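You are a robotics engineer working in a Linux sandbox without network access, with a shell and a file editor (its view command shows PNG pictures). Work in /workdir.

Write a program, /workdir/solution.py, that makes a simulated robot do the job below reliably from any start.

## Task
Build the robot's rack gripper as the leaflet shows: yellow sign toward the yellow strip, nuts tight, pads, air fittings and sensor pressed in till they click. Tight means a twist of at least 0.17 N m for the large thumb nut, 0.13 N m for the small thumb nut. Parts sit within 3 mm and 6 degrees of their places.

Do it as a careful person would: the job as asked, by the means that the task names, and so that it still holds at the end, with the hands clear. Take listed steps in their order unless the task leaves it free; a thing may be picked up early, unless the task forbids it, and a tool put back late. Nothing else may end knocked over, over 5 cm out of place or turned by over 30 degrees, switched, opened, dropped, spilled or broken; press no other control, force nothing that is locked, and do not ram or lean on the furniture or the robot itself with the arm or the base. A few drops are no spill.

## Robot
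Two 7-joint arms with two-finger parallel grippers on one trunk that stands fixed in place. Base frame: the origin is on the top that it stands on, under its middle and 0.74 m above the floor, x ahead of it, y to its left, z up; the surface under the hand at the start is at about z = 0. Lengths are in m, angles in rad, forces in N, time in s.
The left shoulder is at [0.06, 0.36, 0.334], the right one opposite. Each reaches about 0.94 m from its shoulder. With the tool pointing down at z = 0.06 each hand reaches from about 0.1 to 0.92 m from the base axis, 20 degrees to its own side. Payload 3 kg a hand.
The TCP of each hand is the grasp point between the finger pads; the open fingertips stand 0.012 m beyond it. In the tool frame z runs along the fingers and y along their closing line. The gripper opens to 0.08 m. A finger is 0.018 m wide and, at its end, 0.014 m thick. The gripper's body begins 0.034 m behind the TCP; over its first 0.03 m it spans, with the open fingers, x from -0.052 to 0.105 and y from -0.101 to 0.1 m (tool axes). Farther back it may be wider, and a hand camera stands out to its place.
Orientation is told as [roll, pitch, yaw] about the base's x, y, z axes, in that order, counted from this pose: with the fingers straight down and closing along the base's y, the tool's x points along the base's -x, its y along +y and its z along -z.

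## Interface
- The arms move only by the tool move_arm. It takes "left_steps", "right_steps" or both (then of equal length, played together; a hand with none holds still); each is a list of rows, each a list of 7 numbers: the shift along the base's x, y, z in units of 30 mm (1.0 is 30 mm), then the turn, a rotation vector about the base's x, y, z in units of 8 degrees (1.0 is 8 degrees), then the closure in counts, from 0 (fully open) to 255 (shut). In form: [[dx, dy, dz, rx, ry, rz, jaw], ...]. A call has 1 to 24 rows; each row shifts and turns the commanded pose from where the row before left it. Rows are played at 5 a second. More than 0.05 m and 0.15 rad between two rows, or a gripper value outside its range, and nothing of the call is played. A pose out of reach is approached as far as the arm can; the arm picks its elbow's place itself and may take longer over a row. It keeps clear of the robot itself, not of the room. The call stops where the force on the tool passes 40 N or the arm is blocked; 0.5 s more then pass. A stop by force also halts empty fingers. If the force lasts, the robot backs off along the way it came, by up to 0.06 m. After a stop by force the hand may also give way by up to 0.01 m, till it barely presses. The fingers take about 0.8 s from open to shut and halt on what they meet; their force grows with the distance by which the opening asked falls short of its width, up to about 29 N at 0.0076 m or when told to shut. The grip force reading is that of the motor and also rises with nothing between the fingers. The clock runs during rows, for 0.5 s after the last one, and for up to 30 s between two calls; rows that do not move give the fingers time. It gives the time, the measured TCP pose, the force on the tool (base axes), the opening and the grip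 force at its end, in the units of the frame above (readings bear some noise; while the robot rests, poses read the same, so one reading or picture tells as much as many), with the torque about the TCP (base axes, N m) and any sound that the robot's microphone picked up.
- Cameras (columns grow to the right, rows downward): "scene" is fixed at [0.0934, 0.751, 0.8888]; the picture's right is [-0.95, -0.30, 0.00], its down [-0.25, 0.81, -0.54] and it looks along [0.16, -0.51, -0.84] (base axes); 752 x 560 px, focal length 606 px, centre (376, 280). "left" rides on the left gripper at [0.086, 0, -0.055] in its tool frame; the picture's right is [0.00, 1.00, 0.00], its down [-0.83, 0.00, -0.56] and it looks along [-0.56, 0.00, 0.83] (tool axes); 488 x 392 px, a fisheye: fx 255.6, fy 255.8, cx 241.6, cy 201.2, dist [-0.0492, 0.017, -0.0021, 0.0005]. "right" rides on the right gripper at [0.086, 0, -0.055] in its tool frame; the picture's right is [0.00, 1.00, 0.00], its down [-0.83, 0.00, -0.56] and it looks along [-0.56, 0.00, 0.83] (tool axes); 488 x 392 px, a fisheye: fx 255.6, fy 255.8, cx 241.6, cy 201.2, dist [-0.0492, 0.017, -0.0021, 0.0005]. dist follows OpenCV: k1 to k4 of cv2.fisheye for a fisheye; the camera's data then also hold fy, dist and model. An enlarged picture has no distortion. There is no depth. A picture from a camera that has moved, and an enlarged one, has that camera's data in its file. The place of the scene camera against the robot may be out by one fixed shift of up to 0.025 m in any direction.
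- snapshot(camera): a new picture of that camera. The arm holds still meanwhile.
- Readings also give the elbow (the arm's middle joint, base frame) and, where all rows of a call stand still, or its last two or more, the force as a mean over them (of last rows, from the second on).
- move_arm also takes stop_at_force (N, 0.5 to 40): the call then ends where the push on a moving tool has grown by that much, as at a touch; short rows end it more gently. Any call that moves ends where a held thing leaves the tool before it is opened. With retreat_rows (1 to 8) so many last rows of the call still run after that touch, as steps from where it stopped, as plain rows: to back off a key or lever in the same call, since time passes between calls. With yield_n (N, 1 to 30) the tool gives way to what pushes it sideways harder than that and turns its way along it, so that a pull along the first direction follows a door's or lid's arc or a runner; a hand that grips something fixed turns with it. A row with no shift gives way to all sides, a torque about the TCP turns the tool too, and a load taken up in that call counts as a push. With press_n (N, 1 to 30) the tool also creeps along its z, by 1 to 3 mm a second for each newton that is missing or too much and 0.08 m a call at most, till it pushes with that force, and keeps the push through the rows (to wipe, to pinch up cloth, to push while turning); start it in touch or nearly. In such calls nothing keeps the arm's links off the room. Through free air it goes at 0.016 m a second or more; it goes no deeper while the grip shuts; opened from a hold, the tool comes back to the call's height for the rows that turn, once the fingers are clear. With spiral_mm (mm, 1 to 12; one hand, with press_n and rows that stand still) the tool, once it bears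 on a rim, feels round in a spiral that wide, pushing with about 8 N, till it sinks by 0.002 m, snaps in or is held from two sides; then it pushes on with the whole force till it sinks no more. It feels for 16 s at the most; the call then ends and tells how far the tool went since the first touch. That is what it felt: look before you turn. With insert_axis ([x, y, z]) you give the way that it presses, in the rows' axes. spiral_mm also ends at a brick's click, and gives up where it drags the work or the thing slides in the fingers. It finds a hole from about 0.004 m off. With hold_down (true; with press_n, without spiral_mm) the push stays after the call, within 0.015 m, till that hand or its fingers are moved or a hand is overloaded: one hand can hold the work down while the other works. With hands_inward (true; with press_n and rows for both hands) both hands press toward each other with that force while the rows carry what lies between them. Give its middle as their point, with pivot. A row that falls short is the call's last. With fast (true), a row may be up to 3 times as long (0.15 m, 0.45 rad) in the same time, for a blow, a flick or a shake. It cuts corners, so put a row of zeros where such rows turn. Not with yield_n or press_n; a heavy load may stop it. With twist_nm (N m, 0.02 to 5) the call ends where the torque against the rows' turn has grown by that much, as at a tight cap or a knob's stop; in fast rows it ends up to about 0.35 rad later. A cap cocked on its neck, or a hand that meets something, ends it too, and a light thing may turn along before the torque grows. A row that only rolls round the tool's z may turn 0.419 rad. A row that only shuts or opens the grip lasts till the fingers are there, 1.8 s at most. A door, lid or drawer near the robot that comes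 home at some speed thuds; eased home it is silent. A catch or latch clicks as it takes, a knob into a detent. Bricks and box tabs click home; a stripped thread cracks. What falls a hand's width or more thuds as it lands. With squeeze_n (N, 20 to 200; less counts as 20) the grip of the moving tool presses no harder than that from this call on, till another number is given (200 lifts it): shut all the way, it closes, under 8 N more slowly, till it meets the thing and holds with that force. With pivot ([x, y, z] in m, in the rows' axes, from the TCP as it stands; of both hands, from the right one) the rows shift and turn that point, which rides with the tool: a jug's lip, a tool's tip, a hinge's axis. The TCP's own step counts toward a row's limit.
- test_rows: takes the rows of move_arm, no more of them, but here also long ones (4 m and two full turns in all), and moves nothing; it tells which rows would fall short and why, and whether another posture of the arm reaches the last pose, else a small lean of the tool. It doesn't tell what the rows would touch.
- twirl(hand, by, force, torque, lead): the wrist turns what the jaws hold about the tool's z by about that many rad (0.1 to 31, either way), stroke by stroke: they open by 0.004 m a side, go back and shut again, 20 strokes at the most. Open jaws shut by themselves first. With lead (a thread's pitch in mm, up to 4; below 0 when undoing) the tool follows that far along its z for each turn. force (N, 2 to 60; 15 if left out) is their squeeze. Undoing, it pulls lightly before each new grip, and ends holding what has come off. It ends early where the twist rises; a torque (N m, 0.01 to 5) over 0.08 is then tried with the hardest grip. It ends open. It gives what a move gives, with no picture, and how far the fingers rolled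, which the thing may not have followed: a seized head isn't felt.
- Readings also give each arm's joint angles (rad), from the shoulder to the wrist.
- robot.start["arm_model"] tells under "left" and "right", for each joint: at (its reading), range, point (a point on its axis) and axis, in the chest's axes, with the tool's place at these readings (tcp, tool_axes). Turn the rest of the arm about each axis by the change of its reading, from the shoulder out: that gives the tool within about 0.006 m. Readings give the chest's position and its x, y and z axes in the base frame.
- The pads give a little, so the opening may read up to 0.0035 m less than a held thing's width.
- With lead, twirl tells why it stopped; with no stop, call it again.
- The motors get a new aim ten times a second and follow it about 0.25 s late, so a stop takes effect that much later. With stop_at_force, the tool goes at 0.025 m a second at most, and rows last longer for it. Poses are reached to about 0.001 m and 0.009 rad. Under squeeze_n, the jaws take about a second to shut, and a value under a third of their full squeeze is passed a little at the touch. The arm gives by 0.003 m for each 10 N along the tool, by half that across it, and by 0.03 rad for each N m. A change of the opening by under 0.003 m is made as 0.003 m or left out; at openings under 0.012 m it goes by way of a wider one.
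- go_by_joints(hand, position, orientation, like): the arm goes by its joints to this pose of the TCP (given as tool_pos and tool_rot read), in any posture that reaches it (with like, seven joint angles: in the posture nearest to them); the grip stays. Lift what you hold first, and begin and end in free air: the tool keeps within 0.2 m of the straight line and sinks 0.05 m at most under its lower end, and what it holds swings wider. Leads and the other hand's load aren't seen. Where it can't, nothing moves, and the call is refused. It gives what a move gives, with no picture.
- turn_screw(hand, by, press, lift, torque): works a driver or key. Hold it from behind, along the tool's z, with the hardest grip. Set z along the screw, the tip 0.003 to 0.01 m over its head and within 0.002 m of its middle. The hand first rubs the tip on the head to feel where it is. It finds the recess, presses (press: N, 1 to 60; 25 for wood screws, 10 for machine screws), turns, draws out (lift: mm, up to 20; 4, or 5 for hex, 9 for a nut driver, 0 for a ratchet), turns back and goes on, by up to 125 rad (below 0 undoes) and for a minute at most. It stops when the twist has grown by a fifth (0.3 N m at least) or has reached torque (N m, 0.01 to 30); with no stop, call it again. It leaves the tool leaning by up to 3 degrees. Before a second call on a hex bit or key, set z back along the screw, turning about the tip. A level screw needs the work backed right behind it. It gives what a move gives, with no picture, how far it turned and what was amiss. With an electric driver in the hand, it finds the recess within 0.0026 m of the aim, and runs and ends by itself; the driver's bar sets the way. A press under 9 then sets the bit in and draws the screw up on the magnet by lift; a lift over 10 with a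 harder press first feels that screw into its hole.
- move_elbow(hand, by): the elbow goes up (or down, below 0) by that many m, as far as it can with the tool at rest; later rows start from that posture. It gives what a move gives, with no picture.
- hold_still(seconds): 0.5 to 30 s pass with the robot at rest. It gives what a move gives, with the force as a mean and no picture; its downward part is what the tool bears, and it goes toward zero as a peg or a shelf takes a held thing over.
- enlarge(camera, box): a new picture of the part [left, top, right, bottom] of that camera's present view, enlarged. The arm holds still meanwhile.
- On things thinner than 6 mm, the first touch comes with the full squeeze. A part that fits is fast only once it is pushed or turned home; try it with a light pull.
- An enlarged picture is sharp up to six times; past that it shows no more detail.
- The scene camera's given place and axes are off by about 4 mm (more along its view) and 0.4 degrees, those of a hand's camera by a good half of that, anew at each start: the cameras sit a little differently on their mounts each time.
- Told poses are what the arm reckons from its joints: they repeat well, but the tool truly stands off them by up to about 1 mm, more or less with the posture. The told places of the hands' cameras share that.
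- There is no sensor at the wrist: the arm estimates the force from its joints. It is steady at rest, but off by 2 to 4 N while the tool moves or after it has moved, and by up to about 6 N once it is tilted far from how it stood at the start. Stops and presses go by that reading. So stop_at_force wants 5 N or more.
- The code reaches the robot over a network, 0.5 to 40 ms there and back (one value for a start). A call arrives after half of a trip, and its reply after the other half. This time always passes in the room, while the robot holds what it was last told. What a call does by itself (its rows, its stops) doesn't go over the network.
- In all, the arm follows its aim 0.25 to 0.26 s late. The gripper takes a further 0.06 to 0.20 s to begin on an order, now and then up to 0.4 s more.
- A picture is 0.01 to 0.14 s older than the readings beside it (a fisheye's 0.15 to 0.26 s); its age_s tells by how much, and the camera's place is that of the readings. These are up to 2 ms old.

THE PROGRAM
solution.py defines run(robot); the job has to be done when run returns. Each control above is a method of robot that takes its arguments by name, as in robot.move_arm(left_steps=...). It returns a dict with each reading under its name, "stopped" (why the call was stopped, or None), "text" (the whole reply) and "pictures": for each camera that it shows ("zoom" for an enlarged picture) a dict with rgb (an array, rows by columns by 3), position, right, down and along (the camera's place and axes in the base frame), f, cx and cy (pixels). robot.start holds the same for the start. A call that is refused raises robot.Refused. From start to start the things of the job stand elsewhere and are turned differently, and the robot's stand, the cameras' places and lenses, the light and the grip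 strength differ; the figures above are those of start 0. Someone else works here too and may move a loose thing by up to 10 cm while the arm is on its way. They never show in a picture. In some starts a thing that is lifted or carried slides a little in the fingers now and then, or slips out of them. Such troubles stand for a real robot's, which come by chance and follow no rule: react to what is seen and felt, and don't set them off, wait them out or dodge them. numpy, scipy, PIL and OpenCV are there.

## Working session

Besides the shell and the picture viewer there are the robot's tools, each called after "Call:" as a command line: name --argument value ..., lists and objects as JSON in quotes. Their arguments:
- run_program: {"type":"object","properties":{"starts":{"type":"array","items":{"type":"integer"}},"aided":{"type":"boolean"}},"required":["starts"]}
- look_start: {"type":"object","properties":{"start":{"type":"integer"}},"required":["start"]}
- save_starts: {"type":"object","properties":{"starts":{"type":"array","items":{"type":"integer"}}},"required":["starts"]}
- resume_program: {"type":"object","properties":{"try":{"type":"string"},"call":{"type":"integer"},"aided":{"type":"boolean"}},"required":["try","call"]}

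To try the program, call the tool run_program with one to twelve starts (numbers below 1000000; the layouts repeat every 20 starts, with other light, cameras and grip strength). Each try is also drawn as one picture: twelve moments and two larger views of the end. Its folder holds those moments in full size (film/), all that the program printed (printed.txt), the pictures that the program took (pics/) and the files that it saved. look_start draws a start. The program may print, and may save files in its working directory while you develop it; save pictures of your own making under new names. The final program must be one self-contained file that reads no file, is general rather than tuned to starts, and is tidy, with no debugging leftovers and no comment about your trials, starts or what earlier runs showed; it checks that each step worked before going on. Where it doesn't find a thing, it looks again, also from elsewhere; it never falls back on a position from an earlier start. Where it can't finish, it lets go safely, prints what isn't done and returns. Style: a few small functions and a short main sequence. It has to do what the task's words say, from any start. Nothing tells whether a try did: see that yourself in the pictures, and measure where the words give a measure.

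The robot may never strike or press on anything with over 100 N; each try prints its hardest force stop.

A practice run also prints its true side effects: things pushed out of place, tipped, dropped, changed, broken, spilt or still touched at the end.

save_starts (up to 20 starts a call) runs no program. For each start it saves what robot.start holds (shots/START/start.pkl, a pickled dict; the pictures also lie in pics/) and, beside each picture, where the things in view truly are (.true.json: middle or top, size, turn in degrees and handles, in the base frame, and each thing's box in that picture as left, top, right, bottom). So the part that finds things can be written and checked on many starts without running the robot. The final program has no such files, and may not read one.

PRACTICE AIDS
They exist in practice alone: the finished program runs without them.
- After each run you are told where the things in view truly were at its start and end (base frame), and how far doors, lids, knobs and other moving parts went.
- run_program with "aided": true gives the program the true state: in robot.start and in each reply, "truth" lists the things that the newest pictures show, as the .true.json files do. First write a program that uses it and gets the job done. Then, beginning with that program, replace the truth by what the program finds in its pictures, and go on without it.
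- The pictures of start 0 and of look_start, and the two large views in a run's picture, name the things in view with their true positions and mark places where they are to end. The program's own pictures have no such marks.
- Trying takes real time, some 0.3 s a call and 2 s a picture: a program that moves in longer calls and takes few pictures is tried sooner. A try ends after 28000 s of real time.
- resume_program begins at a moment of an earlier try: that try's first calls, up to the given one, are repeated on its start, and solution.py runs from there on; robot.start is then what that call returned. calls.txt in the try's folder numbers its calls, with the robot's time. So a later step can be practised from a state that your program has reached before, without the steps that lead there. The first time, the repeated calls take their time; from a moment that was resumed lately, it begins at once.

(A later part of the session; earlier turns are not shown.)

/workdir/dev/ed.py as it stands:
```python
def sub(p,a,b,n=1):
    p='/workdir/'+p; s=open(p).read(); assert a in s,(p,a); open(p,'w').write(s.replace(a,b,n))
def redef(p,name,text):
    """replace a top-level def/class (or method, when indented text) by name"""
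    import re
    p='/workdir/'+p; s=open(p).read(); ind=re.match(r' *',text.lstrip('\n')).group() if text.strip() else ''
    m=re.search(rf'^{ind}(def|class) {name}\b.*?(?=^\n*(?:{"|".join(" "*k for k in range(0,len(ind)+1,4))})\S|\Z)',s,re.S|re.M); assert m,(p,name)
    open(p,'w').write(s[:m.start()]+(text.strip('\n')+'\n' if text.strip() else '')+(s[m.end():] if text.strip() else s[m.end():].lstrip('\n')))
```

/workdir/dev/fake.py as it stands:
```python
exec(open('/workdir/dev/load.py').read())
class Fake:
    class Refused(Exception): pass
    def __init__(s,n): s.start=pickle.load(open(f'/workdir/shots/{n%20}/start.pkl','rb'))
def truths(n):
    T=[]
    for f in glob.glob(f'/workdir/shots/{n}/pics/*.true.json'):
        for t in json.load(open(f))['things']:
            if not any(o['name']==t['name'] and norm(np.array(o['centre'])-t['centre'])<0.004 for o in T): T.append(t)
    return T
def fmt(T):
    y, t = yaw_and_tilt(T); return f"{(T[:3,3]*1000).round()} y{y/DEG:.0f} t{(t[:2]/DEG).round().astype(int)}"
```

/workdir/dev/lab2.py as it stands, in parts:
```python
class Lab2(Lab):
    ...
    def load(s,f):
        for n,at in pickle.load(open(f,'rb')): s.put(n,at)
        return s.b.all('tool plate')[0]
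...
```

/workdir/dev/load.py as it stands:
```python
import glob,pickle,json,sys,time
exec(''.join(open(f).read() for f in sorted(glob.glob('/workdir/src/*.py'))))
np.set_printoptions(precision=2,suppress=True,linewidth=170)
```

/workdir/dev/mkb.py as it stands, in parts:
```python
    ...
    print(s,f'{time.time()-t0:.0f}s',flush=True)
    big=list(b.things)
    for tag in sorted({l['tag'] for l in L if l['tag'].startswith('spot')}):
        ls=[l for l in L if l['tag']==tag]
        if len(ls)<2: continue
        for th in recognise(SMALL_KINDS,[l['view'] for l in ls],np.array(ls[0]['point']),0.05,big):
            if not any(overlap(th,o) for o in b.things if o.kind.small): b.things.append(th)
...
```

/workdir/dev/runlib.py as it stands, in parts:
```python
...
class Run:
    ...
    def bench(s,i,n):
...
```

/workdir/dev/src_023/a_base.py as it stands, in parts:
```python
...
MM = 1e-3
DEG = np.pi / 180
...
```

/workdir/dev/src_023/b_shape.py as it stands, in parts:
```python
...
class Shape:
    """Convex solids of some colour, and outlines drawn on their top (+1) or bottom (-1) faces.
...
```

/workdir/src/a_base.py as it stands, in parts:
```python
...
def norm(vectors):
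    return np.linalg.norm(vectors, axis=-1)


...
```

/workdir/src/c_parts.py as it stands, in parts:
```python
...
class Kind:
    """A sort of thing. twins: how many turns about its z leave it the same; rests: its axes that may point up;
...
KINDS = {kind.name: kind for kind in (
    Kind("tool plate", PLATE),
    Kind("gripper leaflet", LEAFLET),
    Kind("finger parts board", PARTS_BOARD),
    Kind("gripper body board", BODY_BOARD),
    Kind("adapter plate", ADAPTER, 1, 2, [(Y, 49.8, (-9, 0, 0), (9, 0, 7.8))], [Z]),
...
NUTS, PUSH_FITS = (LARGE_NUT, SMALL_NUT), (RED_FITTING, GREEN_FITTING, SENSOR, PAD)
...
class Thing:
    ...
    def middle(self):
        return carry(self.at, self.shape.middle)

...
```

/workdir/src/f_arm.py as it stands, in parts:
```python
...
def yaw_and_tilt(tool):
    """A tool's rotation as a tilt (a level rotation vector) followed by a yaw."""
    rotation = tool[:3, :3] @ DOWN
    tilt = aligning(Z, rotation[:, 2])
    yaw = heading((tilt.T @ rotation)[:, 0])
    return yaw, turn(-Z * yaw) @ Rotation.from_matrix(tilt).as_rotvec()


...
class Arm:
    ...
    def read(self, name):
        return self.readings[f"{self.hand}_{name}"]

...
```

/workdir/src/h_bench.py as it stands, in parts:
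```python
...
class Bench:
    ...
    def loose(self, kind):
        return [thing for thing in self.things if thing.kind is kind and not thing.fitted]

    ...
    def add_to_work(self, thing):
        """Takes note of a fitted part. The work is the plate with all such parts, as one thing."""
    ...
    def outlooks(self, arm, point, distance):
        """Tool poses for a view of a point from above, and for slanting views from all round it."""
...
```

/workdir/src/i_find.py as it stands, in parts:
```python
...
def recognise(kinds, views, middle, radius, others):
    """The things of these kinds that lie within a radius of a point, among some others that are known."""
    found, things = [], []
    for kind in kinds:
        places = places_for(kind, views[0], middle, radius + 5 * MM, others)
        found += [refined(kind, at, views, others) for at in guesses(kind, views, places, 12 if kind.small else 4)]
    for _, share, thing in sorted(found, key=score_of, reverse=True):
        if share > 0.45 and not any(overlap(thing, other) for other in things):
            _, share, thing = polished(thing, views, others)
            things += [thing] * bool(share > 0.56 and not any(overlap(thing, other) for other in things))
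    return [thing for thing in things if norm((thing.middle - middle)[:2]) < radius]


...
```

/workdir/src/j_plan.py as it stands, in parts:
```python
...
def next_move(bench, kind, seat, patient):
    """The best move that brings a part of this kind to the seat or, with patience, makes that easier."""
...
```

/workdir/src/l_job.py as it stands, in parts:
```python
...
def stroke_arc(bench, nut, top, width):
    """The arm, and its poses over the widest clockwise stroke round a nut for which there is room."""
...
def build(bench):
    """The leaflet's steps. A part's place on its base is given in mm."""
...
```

```bash
cd /workdir; cat > dev/ps.py <<'E'
exec(open('/workdir/dev/fake.py').read())
def load_bench(n):
    b=Bench(Fake(n)); b.things=[]
    for name,at,rec in pickle.load(open(f'/workdir/dev/b{n}.pkl','rb')):
        k=KINDS.get(name) or (WALL if name=='wall' else Kind(name,Shape(*rec,spacing=10)))
        t=Thing(k,at); b.things.append(t)
        if name=='tool plate': b.plate=t
    b.add_to_work(b.plate); return b
def _reaches(self,arm,*g): self.busy=arm; return True
Bench.reaches=_reaches
LOG=[]
def _fasten(bench,kind,base,place):
    seat=base.at@place; s=f"  {kind.name[:12]:12s}"; t0=time.process_time()
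    if not bench.loose(kind):
        part=Thing(kind,seat); bench.things.append(part); s+=' LACKING'
    else:
      for regrips in range(6):
        try: m=next_move(bench,kind,seat,regrips<3)
        except Trouble as e: s+=' FAIL'; part=bench.loose(kind)[0]; break
        part=m.thing; t=lambda T:round(yaw_and_tilt(T)[1][1]/DEG)
        s+=f" [{'' if part.kind is kind else part.kind.name+' '}{m.arm.hand[0]} {m.cost:.1f} t{t(part.at@m.grip)}>{t(m.goal@m.grip)} o{(m.opening-m.width)*1000:.0f}]"; part.at=m.goal
        if norm((m.goal-seat)[:3,3])<MM: break
    part.at=seat
    if kind.shape in NUTS:
        w,h=np.ptp(part.shape.corners,axis=0)[1:]; c,a,p=stroke_arc(bench,part,seat[2,3]+h,w); s+=f" arc {5*len(p)-5} {c:.1f}"
    bench.add_to_work(part); LOG.append((s,time.process_time()-t0)); return part
fasten=_fasten
if __name__=='__main__':
  for n in map(int,sys.argv[1:]):
    LOG.clear(); build(load_bench(n)); print(n,f"cpu {sum(t for _,t in LOG):.0f}",'arcs',[s.split('arc ')[1] for s,_ in LOG if 'arc ' in s])
    for s,t in LOG:
        if s.count('[')!=1 or float(s.split('[')[1].split()[1])>1.2 or t>8: print(s.split(' arc')[0],f'{t:.0f}s',flush=True)
E
sleep 120; cat /tmp/a.txt /tmp/b.txt
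```

```text
0 12s | adap guess 2 0.85 | grip guess 1 0.83  leaf 1.6/1/0.2 ts bo 0.6/0/0.1 dy bo 0.9/0/0.2 er pl 0.7/0/0.1 per b 0.4/0/0.0 25s
   lacks ['small thumb nut'] 17 68s
1 15s | adap guess 1 0.93 | grip guess 1 0.85  leaf 1.4/0/0.1 ts bo 0.5/-0/0.1 dy bo 0.9/-0/0.2 er pl 0.2/-0/0.2 er pl 26.7/-0/0.2 per b 0.6/1/0.1 28s
   lacks [] 20 101s
2 213s | adap guess 1 0.85 | grip guess 1 0.85  leaf 1.2/0/0.0 ts bo 0.5/0/0.1 dy bo 0.6/0/0.0 er pl 0.9/0/0.3 per b 1.2/-0/0.1 388s
10 14s | adap guess 1 0.91 | grip guess 2 0.80  leaf 1.8/0/0.2 ts bo 1.1/0/0.2 dy bo 1.6/-0/0.1 er pl 0.9/180/0.3 er pl 11.6/-0/0.4 per b 0.4/1/0.1 26s
   lacks [] 20 93s
11 15s | adap guess 1 0.93 | grip guess 1 0.82  leaf 1.2/-0/0.1 ts bo 0.6/-0/0.1 dy bo 2.7/-0/0.2 er pl 1.3/-0/0.5 per b 1.8/0/0.2 24s
   lacks ['small thumb nut'] 18 354s
```

```bash
free -m; ps aux --sort=-rss | head -5 | cut -c1-200; uptime; cat /tmp/a.txt /tmp/b.txt | tail -8
```

```text
               total        used        free      shared  buff/cache   available
Mem:            3984        3893          90          13          44          90
Swap:              0           0           0
USER       PID %CPU %MEM    VSZ   RSS TTY      STAT START   TIME COMMAND
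root         1  0.3  0.3  66832 13896 ?        S<Ll 00:07   0:55 /process_api --firecracker-init --addr 0.0.0.0:2024 --max-ws-buffer-size 32768 --block-local-connections --log-vsock-port 5002 --contro
 04:40:38 up  4:33,  0 users,  load average: 3.65, 3.07, 1.82
   lacks ['small thumb nut'] 17 68s
1 15s | adap guess 1 0.93 | grip guess 1 0.85  leaf 1.4/0/0.1 ts bo 0.5/-0/0.1 dy bo 0.9/-0/0.2 er pl 0.2/-0/0.2 er pl 26.7/-0/0.2 per b 0.6/1/0.1 28s
   lacks [] 20 101s
2 213s | adap guess 1 0.85 | grip guess 1 0.85  leaf 1.2/0/0.0 ts bo 0.5/0/0.1 dy bo 0.6/0/0.0 er pl 0.9/0/0.3 per b 1.2/-0/0.1 388s
10 14s | adap guess 1 0.91 | grip guess 2 0.80  leaf 1.8/0/0.2 ts bo 1.1/0/0.2 dy bo 1.6/-0/0.1 er pl 0.9/180/0.3 er pl 11.6/-0/0.4 per b 0.4/1/0.1 26s
   lacks [] 20 93s
11 15s | adap guess 1 0.93 | grip guess 1 0.82  leaf 1.2/-0/0.1 ts bo 0.6/-0/0.1 dy bo 2.7/-0/0.2 er pl 1.3/-0/0.5 per b 1.8/0/0.2 24s
   lacks ['small thumb nut'] 18 354s
```

```bash
cd /workdir; pkill -f mkb.py; export OPENBLAS_NUM_THREADS=1; cat > /tmp/e.py <<'E'
exec(open('/workdir/dev/ed.py').read())
sub('src/i_find.py','''    return [thing for thing in things if norm((thing.middle - middle)[:2]) < radius]
''','''    return [thing for thing in things if norm((thing.middle - middle)[:2]) < radius][:sum(kind.count for kind in kinds)]
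''')
sub('dev/mkb.py','''        ls=[l for l in L if l['tag']==tag]
''','''        ls=[l for l in L if l['tag']==tag]
        for l in L: l['view'].clue_maps.clear()
''')
sub('dev/mkb.py',"big=list(b.things)","big=list(b.things); del U")
E
python3 /tmp/e.py; seq 0 19 | xargs -P2 -I{} sh -c 'python3 dev/mkb.py {} > /tmp/mkb{}.txt 2>&1'; cat /tmp/mkb?.txt /tmp/mkb??.txt
```

```text
Still running in the background as job /tmp/bash_jobs.1000/dd060110b2d1 (pid 5459).
```

```bash
cd /workdir; cat /tmp/mkb?.txt /tmp/mkb??.txt; export OPENBLAS_NUM_THREADS=1; seq 0 19 | timeout 570 xargs -P2 -I{} sh -c 'python3 dev/ps.py {} > /tmp/ps{}.txt 2>&1'; cat /tmp/ps?.txt /tmp/ps??.txt
```

```text
0 18s | adap guess 2 0.85 | grip guess 1 0.83  leaf 1.6/1/0.2 ts bo 0.6/0/0.1 dy bo 0.9/0/0.2 er pl 0.7/0/0.1 per b 0.4/0/0.0 33s
   lacks ['small thumb nut'] 17 73s
1 15s | adap guess 1 0.93 | grip guess 1 0.85  leaf 1.4/0/0.1 ts bo 0.5/-0/0.1 dy bo 0.9/-0/0.2 er pl 0.2/-0/0.2 per b 0.6/1/0.1 27s
   lacks [] 19 81s
2 18s | adap guess 1 0.85 | grip guess 1 0.85  leaf 1.2/0/0.0 ts bo 0.5/0/0.1 dy bo 0.6/0/0.0 er pl 0.9/0/0.3 per b 1.2/-0/0.1 34s
   lacks ['small thumb nut'] 18 74s
3 12s | adap guess 1 0.94 | grip guess 1 0.84  leaf 2.4/-0/0.2 ts bo 1.8/-0/0.1 dy bo 2.1/0/0.1 er pl 1.2/-180/0.8 per b 0.8/0/0.2 24s
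   lacks [] 19 70s
4 17s | adap guess 2 0.81 | grip guess 3 0.82  leaf 1.5/-0/0.1 ts bo 1.0/0/0.1 dy bo 0.2/1/0.1 er pl 0.5/-0/1.7 per b 2.2/-0/0.3 37s
   lacks ['small thumb nut'] 18 96s
5 18s | adap guess 1 0.90 | grip guess 2 0.82  leaf 1.0/0/0.2 ts bo 0.8/-0/0.1 dy bo 1.2/1/0.3 er pl 1.5/1/0.8 per b 1.4/0/0.2 37s
   lacks [] 19 77s
6 14s | adap guess 5 0.85 | grip guess 3 0.84  leaf 1.4/0/0.1 ts bo 1.2/0/0.1 dy bo 1.8/0/0.1 er pl 0.8/0/0.3 per b 1.0/-0/0.1 27s
   lacks [] 19 92s
7 11s | adap guess 4 0.90 | grip guess 4 0.84  leaf 2.3/0/0.1 ts bo 1.9/-0/0.1 dy bo 1.6/-180/0.2 er pl 1.4/0/0.2 per b 1.6/0/0.3 22s
   lacks ['small thumb nut'] 18 75s
Traceback (most recent call last):
  File "/workdir/dev/mkb.py", line 12, in <module>
    b.things+=recognise([k],W,np.append(g.thing.middle[:2],.02),.04,list(b.things))
              ~~~~~~~~~^^^^^^^^^^^^^^^^^^^^^^^^^^^^^^^^^^^^^^^^^^^^^^^^^^^^^^^^^^^^
  File "<string>", line 1174, in recognise
IndexError: list index out of range
9 16s | adap guess 1 0.91 | grip guess 1 0.83  leaf 1.7/0/0.1 ts bo 0.7/0/0.1 dy bo 2.2/-180/0.0 er pl 0.8/-180/0.4 per b 0.8/-1/0.0 31s
   lacks [] 19 79s
10 18s | adap guess 1 0.91 | grip guess 2 0.80  leaf 1.8/0/0.2 ts bo 1.1/0/0.2 dy bo 1.6/-0/0.1 er pl 0.9/180/0.3 per b 0.4/1/0.1 37s
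   lacks [] 19 98s
11 12s | adap guess 1 0.93 | grip guess 1 0.82  leaf 1.2/-0/0.1 ts bo 0.6/-0/0.1 dy bo 2.7/-0/0.2 er pl 1.3/-0/0.5 per b 1.8/0/0.2 25s
   lacks ['small thumb nut'] 18 72s
12 13s | adap guess 1 0.89 | grip guess 0 0.81  leaf 1.3/0/0.1 ts bo 0.7/0/0.1 dy bo 3.2/-179/0.2 er pl 0.8/0/0.4 per b 0.6/-0/0.2 24s
   lacks ['red air fitting'] 18 63s
13 14s | adap guess 2 0.92 | grip guess 2 0.85  leaf 0.8/-0/0.0 ts bo 0.8/-0/0.1 dy bo 1.3/179/0.0 er pl 1.1/-0/0.5 per b 0.6/-0/0.1 28s
   lacks [] 19 82s
Traceback (most recent call last):
  File "/workdir/dev/mkb.py", line 12, in <module>
    b.things+=recognise([k],W,np.append(g.thing.middle[:2],.02),.04,list(b.things))
              ~~~~~~~~~^^^^^^^^^^^^^^^^^^^^^^^^^^^^^^^^^^^^^^^^^^^^^^^^^^^^^^^^^^^^
  File "<string>", line 1174, in recognise
IndexError: list index out of range
15 14s | adap guess 2 0.92 | grip guess 2 0.81  leaf 0.8/0/0.1 ts bo 1.5/-0/0.1 dy bo 1.5/-0/0.1 er pl 0.7/-0/0.2 per b 0.7/-0/0.1 25s
   lacks [] 19 89s
16 15s | adap guess 1 0.92 | grip guess 2 0.85  leaf 1.1/0/0.1 ts bo 0.9/-0/0.0 dy bo 1.0/0/0.1 er pl 1.0/180/1.2 per b 1.4/0/0.3 28s
   lacks [] 19 87s
17 15s | adap guess 8 0.86 | grip guess 2 0.83  leaf 0.4/-0/0.2 ts bo 1.4/0/0.1 dy bo 1.4/0/0.1 er pl 0.2/0/0.2 per b 1.1/0/0.1 26s
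   lacks [] 19 87s
Traceback (most recent call last):
  File "/workdir/dev/mkb.py", line 12, in <module>
    b.things+=recognise([k],W,np.append(g.thing.middle[:2],.02),.04,list(b.things))
              ~~~~~~~~~^^^^^^^^^^^^^^^^^^^^^^^^^^^^^^^^^^^^^^^^^^^^^^^^^^^^^^^^^^^^
  File "<string>", line 1174, in recognise
IndexError: list index out of range
19 13s | adap guess 2 0.93 | grip guess 2 0.81  leaf 1.3/-0/0.1 ts bo 0.6/0/0.2 dy bo 1.9/-0/0.3 er pl 1.4/-0/0.1 per b 1.3/0/0.2 28s
   lacks [] 19 79s
0 cpu 29 arcs ['85 0.8', '40 1.5', '100 0.6', '95 0.7']
  red air fitt [r 2.9 t-5>0 o16] [r 1.8 t45>-45 o16] 5s
  green air fi [r 2.7 t-2>5 o16] [r 1.9 t45>-45 o16] 5s
  small thumb  LACKING 1s
  small thumb  LACKING 1s
  finger pad   [r 2.5 t59>-30 o10] [r 0.0 t0>0 o16] 5s
  finger pad   [r 3.8 t-2>0 o16] [r 2.9 t45>-45 o16] 2s
1 cpu 64 arcs ['85 0.7', '40 1.5', '100 0.6', '100 0.7']
  red air fitt [r 3.0 t-2>0 o10] [r 1.7 t45>-45 o16] 4s
  green air fi [r 2.6 t-2>5 o16] [r 1.9 t45>-45 o16] 3s
  gripper body [r 2.5 t-25>-25 o16] [r 0.2 t0>0 o16] 7s
  large thumb  FAIL 34s
  finger pad   [r 5.1 t51>-40 o10] 5s
  finger pad   [r 3.3 t0>0 o16] [r 2.6 t45>-45 o16] 2s
2 cpu 40 arcs ['85 0.7', '40 1.5', '100 0.6', '100 0.6']
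  red air fitt [r 2.8 t2>0 o16] [r 1.8 t45>-45 o16] 4s
  green air fi [r 2.7 t-14>5 o16] [r 1.9 t45>-45 o16] 4s
  adapter plat [l 1.4 t5>5 o16] 1s
  gripper body [l 2.0 t10>10 o16] [r 0.4 t0>0 o16] 11s
  gripper fing [r 2.3 t-1>0 o16] [r 1.4 t50>-40 o16] [r 0.0 t0>0 o16] 4s
  small thumb  LACKING 1s
  finger pad   [r 6.2 t0>0 o16] [r 5.4 t-30>60 o16] 8s
  finger pad   [r 4.0 t4>-20 o16] [l 2.5 t30>-60 o16] 2s
3 cpu 41 arcs ['85 0.7', '45 1.4', '100 0.8', '100 0.8']
  red air fitt [r 3.3 t0>0 o10] [r 1.9 t45>-45 o16] 5s
  green air fi [r 2.0 t45>-45 o16] 2s
  adapter plat [l 1.4 t0>0 o16] 1s
  gripper body [l 1.8 t25>25 o16] [r 0.5 t0>0 o16] 9s
  gripper fing [l 2.2 t-4>-60 o16] 4s
  finger pad   [r 5.1 t-30>60 o16] 5s
  finger pad   FAIL 4s
4 cpu 33 arcs ['85 0.9', '40 1.6', '100 0.6', '100 0.6']
Traceback (most recent call last):
  File "/workdir/dev/ps.py", line 32, in <module>
    if s.count('[')!=1 or float(s.split('[')[1].split()[1])>1.2 or t>8: print(s.split(' arc')[0],f'{t:.0f}s',flush=True)
                          ~~~~~^^^^^^^^^^^^^^^^^^^^^^^^^^^^
ValueError: could not convert string to float: 'pad'
5 cpu 61 arcs ['85 0.8', '40 1.5', '100 0.6', '100 0.6']
  red air fitt [gripper finger r 3.6 t0>0 o16] [finger pad r 3.8 t5>5 o16] FAIL 18s
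  green air fi [r 2.8 t0>0 o16] [r 1.9 t45>-45 o16] 6s
  adapter plat [l 1.3 t0>0 o16] 1s
  gripper body [r 2.3 t-20>-20 o16] 7s
  small thumb  [l 1.6 t35>-25 o16] [r 0.2 t0>0 o16] 5s
  finger pad   [r 5.2 t-30>60 o16] 5s
  finger pad   FAIL 3s
6 cpu 77 arcs ['85 0.8', '40 1.5', '100 0.6', '100 0.8']
  red air fitt [r 4.0 t16>0 o10] [r 1.8 t45>-45 o16] 6s
  green air fi [r 3.0 t23>0 o10] [r 1.9 t45>-45 o16] 5s
  adapter plat [l 1.4 t0>0 o16] 1s
  gripper body [l 1.8 t30>30 o16] [r 0.4 t0>0 o16] 14s
  large thumb  [r 2.6 t0>0 o16] [r 1.8 t45>-45 o16] 21s
  finger pad   [l 7.6 t-1>25 o10] [r 6.8 t0>0 o16] [r 6.7 t0>0 o16] [r 6.7 t0>0 o16] [r 6.7 t0>0 o16] [r 6.7 t0>0 o16] 15s
  finger pad   FAIL 4s
7 cpu 34 arcs ['85 0.9', '40 1.5', '100 0.6', '95 0.7']
  red air fitt [r 3.0 t1>0 o10] [r 1.8 t45>-45 o16] 4s
  green air fi [r 2.5 t46>-45 o16] 2s
  gripper body [l 1.3 t-30>-30 o16] 2s
  gripper fing [r 1.9 t50>-40 o10] [r 0.0 t0>0 o16] 2s
  small thumb  LACKING 1s
  finger pad   [l 3.8 t61>-30 o10] [r 0.2 t0>0 o16] 7s
  finger pad   [r 3.6 t0>0 o16] [l 2.9 t45>-45 o16] 2s
Traceback (most recent call last):
  File "/workdir/dev/ps.py", line 30, in <module>
    LOG.clear(); build(load_bench(n)); print(n,f"cpu {sum(t for _,t in LOG):.0f}",'arcs',[s.split('arc ')[1] for s,_ in LOG if 'arc ' in s])
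                       ~~~~~~~~~~^^^
  File "/workdir/dev/ps.py", line 4, in load_bench
    for name,at,rec in pickle.load(open(f'/workdir/dev/b{n}.pkl','rb')):
                                   ~~~~^^^^^^^^^^^^^^^^^^^^^^^^^^^^^^^
FileNotFoundError: [Errno 2] No such file or directory: '/workdir/dev/b8.pkl'
9 cpu 43 arcs ['85 0.8', '45 1.4', '100 0.6', '95 0.9']
  red air fitt [r 2.9 t-4>0 o16] [r 1.8 t45>-45 o16] 4s
  green air fi [r 2.6 t-1>5 o16] [r 1.9 t45>-45 o16] 3s
  gripper body [l 1.8 t-35>-35 o16] 8s
  finger pad   [r 6.8 t0>0 o16] [r 6.7 t-1>0 o16] [r 6.7 t0>0 o16] [r 6.7 t0>0 o16] [r 6.7 t0>0 o16] [r 6.7 t0>0 o16] 11s
  finger pad   [r 3.3 t0>0 o16] [r 2.5 t45>-45 o16] 1s
10 cpu 53 arcs ['85 0.7', '40 2.1', '100 0.6', '100 0.7']
  red air fitt [r 4.5 t6>-10 o10] [r 2.1 t45>-45 o16] 3s
  green air fi [r 3.0 t-2>5 o16] [l 1.9 t45>-45 o16] 3s
  adapter plat [l 1.9 t-5>-5 o16] 2s
  gripper body [l 1.9 t-20>-20 o16] [r 0.4 t0>0 o16] 16s
  small thumb  [r 2.6 t50>-40 o10] 13s
  finger pad   [l 2.6 t39>-50 o16] 3s
  finger pad   FAIL 3s
11 cpu 44 arcs ['85 0.7', '40 1.5', '100 0.6', '100 0.6']
  red air fitt [r 3.4 t1>0 o10] [r 2.0 t45>-45 o16] 6s
  green air fi [r 2.6 t1>-5 o16] [r 1.9 t45>-45 o16] 4s
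  gripper body [r 2.4 t0>0 o16] [r 0.2 t0>0 o16] 5s
  large thumb  [r 2.6 t0>0 o16] [l 2.1 t40>-50 o16] 12s
  small thumb  LACKING 1s
  finger pad   [r 6.8 t0>0 o16] [r 6.7 t0>0 o16] [r 6.7 t0>0 o16] [r 6.7 t0>0 o16] [r 6.7 t0>0 o16] [r 6.7 t0>0 o16] 11s
  finger pad   [r 4.1 t-36>55 o10] 2s
12 cpu 37 arcs ['85 0.7', '45 1.4', '105 0.6', '100 0.8']
  red air fitt LACKING 0s
  green air fi [r 3.7 t0>0 o16] [r 2.6 t50>-40 o10] 8s
  gripper body [l 1.8 t-30>-30 o16] [l 0.5 t0>0 o16] 6s
  finger pad   [l 3.1 t1>0 o16] [l 2.3 t30>-60 o16] 6s
  finger pad   [r 4.1 t-8>10 o16] [l 2.9 t30>-60 o16] 3s
13 cpu 38 arcs ['80 0.9', '40 1.5', '100 0.6', '100 0.6']
  red air fitt [l 2.9 t1>0 o16] [r 2.0 t45>-45 o16] 6s
  green air fi [r 2.7 t-9>5 o16] [r 2.0 t45>-45 o16] 3s
  adapter plat [l 1.6 t0>0 o10] 2s
  finger pad   [r 2.5 t58>-30 o10] [r 0.0 t0>0 o16] 5s
  finger pad   [r 3.5 t0>0 o16] [l 2.8 t45>-45 o16] 3s
Traceback (most recent call last):
  File "/workdir/dev/ps.py", line 30, in <module>
    LOG.clear(); build(load_bench(n)); print(n,f"cpu {sum(t for _,t in LOG):.0f}",'arcs',[s.split('arc ')[1] for s,_ in LOG if 'arc ' in s])
                       ~~~~~~~~~~^^^
  File "/workdir/dev/ps.py", line 4, in load_bench
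    for name,at,rec in pickle.load(open(f'/workdir/dev/b{n}.pkl','rb')):
                                   ~~~~^^^^^^^^^^^^^^^^^^^^^^^^^^^^^^^
FileNotFoundError: [Errno 2] No such file or directory: '/workdir/dev/b14.pkl'
15 cpu 38 arcs ['85 0.7', '40 1.7', '95 0.9', '100 0.8']
  red air fitt [r 3.7 t-21>5 o16] [r 2.3 t45>-45 o16] 6s
  green air fi [r 2.4 t-2>0 o16] [r 1.7 t45>-45 o16] 4s
  gripper body [r 1.9 t20>20 o16] [r 0.2 t0>0 o16] 5s
  finger pad   [r 3.7 t34>-55 o10] 4s
  finger pad   [l 3.9 t41>-30 o10] [l 0.1 t0>0 o16] 1s
16 cpu 39 arcs ['80 0.8', '35 1.7', '100 0.6', '100 0.6']
  red air fitt [r 3.2 t-15>-5 o10] [r 1.8 t45>-45 o16] 7s
  green air fi [r 3.9 t-1>0 o10] [r 1.9 t45>-45 o16] 6s
  adapter plat [l 1.6 t0>0 o16] 1s
  gripper body [l 1.7 t20>20 o16] [r 0.4 t0>0 o16] 11s
  finger pad   [l 5.7 t-35>55 o10] 4s
  finger pad   [l 2.6 t37>-55 o16] 1s
17 cpu 70 arcs ['80 1.1', '40 1.5', '100 0.6', '100 0.8']
  red air fitt [r 2.9 t-1>-5 o16] [r 1.8 t45>-45 o16] 4s
  green air fi [r 2.7 t1>-5 o16] [r 1.9 t45>-45 o16] 3s
  adapter plat [l 1.3 t0>0 o16] 1s
  gripper body [l 2.0 t-30>-30 o16] [r 0.4 t0>0 o16] 9s
  large thumb  [r 3.2 t0>0 o16] [l 2.5 t45>-45 o16] 22s
  large thumb  [r 2.9 t-1>0 o10] [r 1.8 t50>-40 o16] 15s
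  gripper fing [r 3.4 t-14>20 o16] [r 2.6 t60>-30 o10] [r 0.0 t0>0 o16] 8s
  finger pad   FAIL 3s
Traceback (most recent call last):
  File "/workdir/dev/ps.py", line 30, in <module>
    LOG.clear(); build(load_bench(n)); print(n,f"cpu {sum(t for _,t in LOG):.0f}",'arcs',[s.split('arc ')[1] for s,_ in LOG if 'arc ' in s])
                       ~~~~~~~~~~^^^
  File "/workdir/dev/ps.py", line 4, in load_bench
    for name,at,rec in pickle.load(open(f'/workdir/dev/b{n}.pkl','rb')):
                                   ~~~~^^^^^^^^^^^^^^^^^^^^^^^^^^^^^^^
FileNotFoundError: [Errno 2] No such file or directory: '/workdir/dev/b18.pkl'
19 cpu 55 arcs ['80 0.8', '40 1.5', '100 0.7', '100 0.6']
  red air fitt [r 3.6 t-3>0 o10] [r 1.7 t45>-45 o16] 6s
  green air fi [r 2.7 t4>5 o10] [r 1.8 t45>-45 o16] 5s
  gripper body [r 1.3 t-20>-20 o16] 3s
  small thumb  [l 4.8 t-1>0 o16] [r 3.4 t50>-40 o10] 24s
  finger pad   [r 4.3 t47>-45 o16] 4s
  finger pad   [r 3.1 t0>0 o16] [r 2.3 t45>-45 o16] 1s
```

```bash
cd /workdir; export OPENBLAS_NUM_THREADS=1; cat > /tmp/e.py <<'E'
exec(open('/workdir/dev/ed.py').read())
sub('dev/mkb.py','''        b.things+=recognise([k],W,np.append(g.thing.middle[:2],.02),.04,list(b.things))''','''        b.things+=recognise([k],W,np.append(g.thing.middle[:2],.02),.04,list(b.things)) if W else [g.thing]''')
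sub('dev/ps.py',"float(s.split('[')[1].split()[1])>1.2","float(re.search(r'\\d\\.\\d',s)[0])>1.2")
sub('dev/ps.py',"LOG=[]","LOG=[]; import re")
E
python3 /tmp/e.py; echo 8 14 18 | xargs -n1 -P2 sh -c 'python3 dev/mkb.py $0'; cat > /tmp/t.py <<'E'
__name__='x'; exec(open('/workdir/dev/ps.py').read())
for n in range(20):
    b=load_bench(n); s=f'{n}'
    for t in b.things:
        if t.kind.name in ('adapter plate','gripper body'):
            o=[b.outlooks(a,np.append(t.middle[:2],.03),.26) for a in b.arms]; s+=f" {t.middle[:2].round(2)} "+' '.join(f'{len(a)}+{len(r)}' for a,r in o)
    print(s)
b=load_bench(5)
for t in b.things: print(t.kind.name,(t.middle*1000).round(),t.at[:3,2].round(2))
E
python3 /tmp/t.py
```

```text
14 13s | adap guess 2 0.89 | grip guess 2 0.73  leaf 1.1/0/0.2 ts bo 0.4/-0/0.2 dy bo 3.2/0/0.1 er pl 1.4/0/0.2 per b 2.3/0/0.3 23s
8 11s | adap guess 1 0.94 | grip guess 1 0.82  leaf 1.7/-0/0.3 ts bo 1.3/0/0.1 er pl 10.8/-0/9.6 per b 1.1/0/0.3 24s
   lacks ['small thumb nut'] 18 60s
   lacks ['small thumb nut'] 16 66s
18 11s | adap guess 1 0.89 | grip guess 2 0.79  leaf 1.9/0/0.4 ts bo 1.2/-0/0.1 er pl 0.9/0/0.4 per b 1.5/-1/0.4 20s
   lacks ['small thumb nut', 'gripper finger'] 16 50s
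0 [0.4  0.43] 1+17 1+2 [0.3  0.53] 1+17 0+0
1 [0.41 0.41] 1+17 1+5 [0.25 0.41] 1+0 1+2
2 [0.43 0.47] 1+17 1+0 [0.31 0.5 ] 1+13 1+0
3 [0.4  0.38] 1+17 1+10 [0.27 0.48] 1+4 1+0
4 [0.42 0.47] 1+17 1+0 [0.27 0.53] 1+7 0+0
5 [0.42 0.43] 1+17 1+2 [0.29 0.43] 1+3 1+3
6 [0.41 0.43] 1+17 1+1 [0.26 0.5 ] 1+4 0+0
7 [0.43 0.43] 1+17 1+0 [0.28 0.46] 1+4 1+0
8 [0.37 0.33] 1+17 1+17 [0.23 0.36] 1+0 1+2
9 [0.43 0.47] 1+17 1+0 [0.29 0.47] 1+5 1+0
10 [0.42 0.44] 1+17 1+0 [0.28 0.49] 1+5 1+0
11 [0.41 0.34] 1+17 1+17 [0.26 0.37] 1+0 1+5
12 [0.41 0.43] 1+17 1+2 [0.26 0.47] 1+0 1+0
13 [0.45 0.46] 1+17 1+0 [0.3  0.47] 1+6 1+0
14 [0.37 0.31] 1+17 1+17 [0.21 0.31] 0+0 1+0
15 [0.43 0.36] 1+17 1+14 [0.26 0.41] 1+0 1+3
16 [0.42 0.44] 1+17 1+0 [0.26 0.5 ] 1+4 0+0
17 [0.42 0.44] 1+17 1+0 [0.26 0.43] 1+0 1+0
18 [0.38 0.38] 1+17 1+17 [0.21 0.4 ] 0+0 1+0
19 [0.41 0.36] 1+17 1+17 [0.24 0.33] 1+0 1+5
tool plate [348. 205.  26.] [0. 0. 1.]
cloth [473. 689.  72.] [0. 0. 1.]
gripper leaflet [634. 140. 132.] [-0.  0.  1.]
finger parts board [352. -39.  12.] [0. 0. 1.]
gripper body board [348. 432.   9.] [0.   0.01 1.  ]
wall [904.   0. 450.] [0. 0. 1.]
adapter plate [418. 425.  23.] [-0.01  0.    1.  ]
gripper body [288. 428.  42.] [-0. -0.  1.]
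gripper finger [ 397. -178.   23.] [-0.  0.  1.]
small thumb nut [ 324. -160.    9.] [-0.01 -0.87  0.5 ]
green air fitting [396. -75.  17.] [-0.86  0.52 -0.  ]
rack sensor [ 443. -100.   41.] [-0.  0.  1.]
large thumb nut [195. -37.  10.] [-0.   -0.01  1.  ]
small thumb nut [178. -97.   9.] [-0.   -0.02  1.  ]
gripper finger [360.  16.  35.] [-0. -0.  1.]
finger pad [387. -34.  19.] [0.42 0.91 0.01]
red air fitting [413.  15.  19.] [ 0.67  0.74 -0.01]
large thumb nut [205.   6.   9.] [-0.01 -0.02  1.  ]
finger pad [368.  89.  11.] [-0.02  0.01 -1.  ]
```

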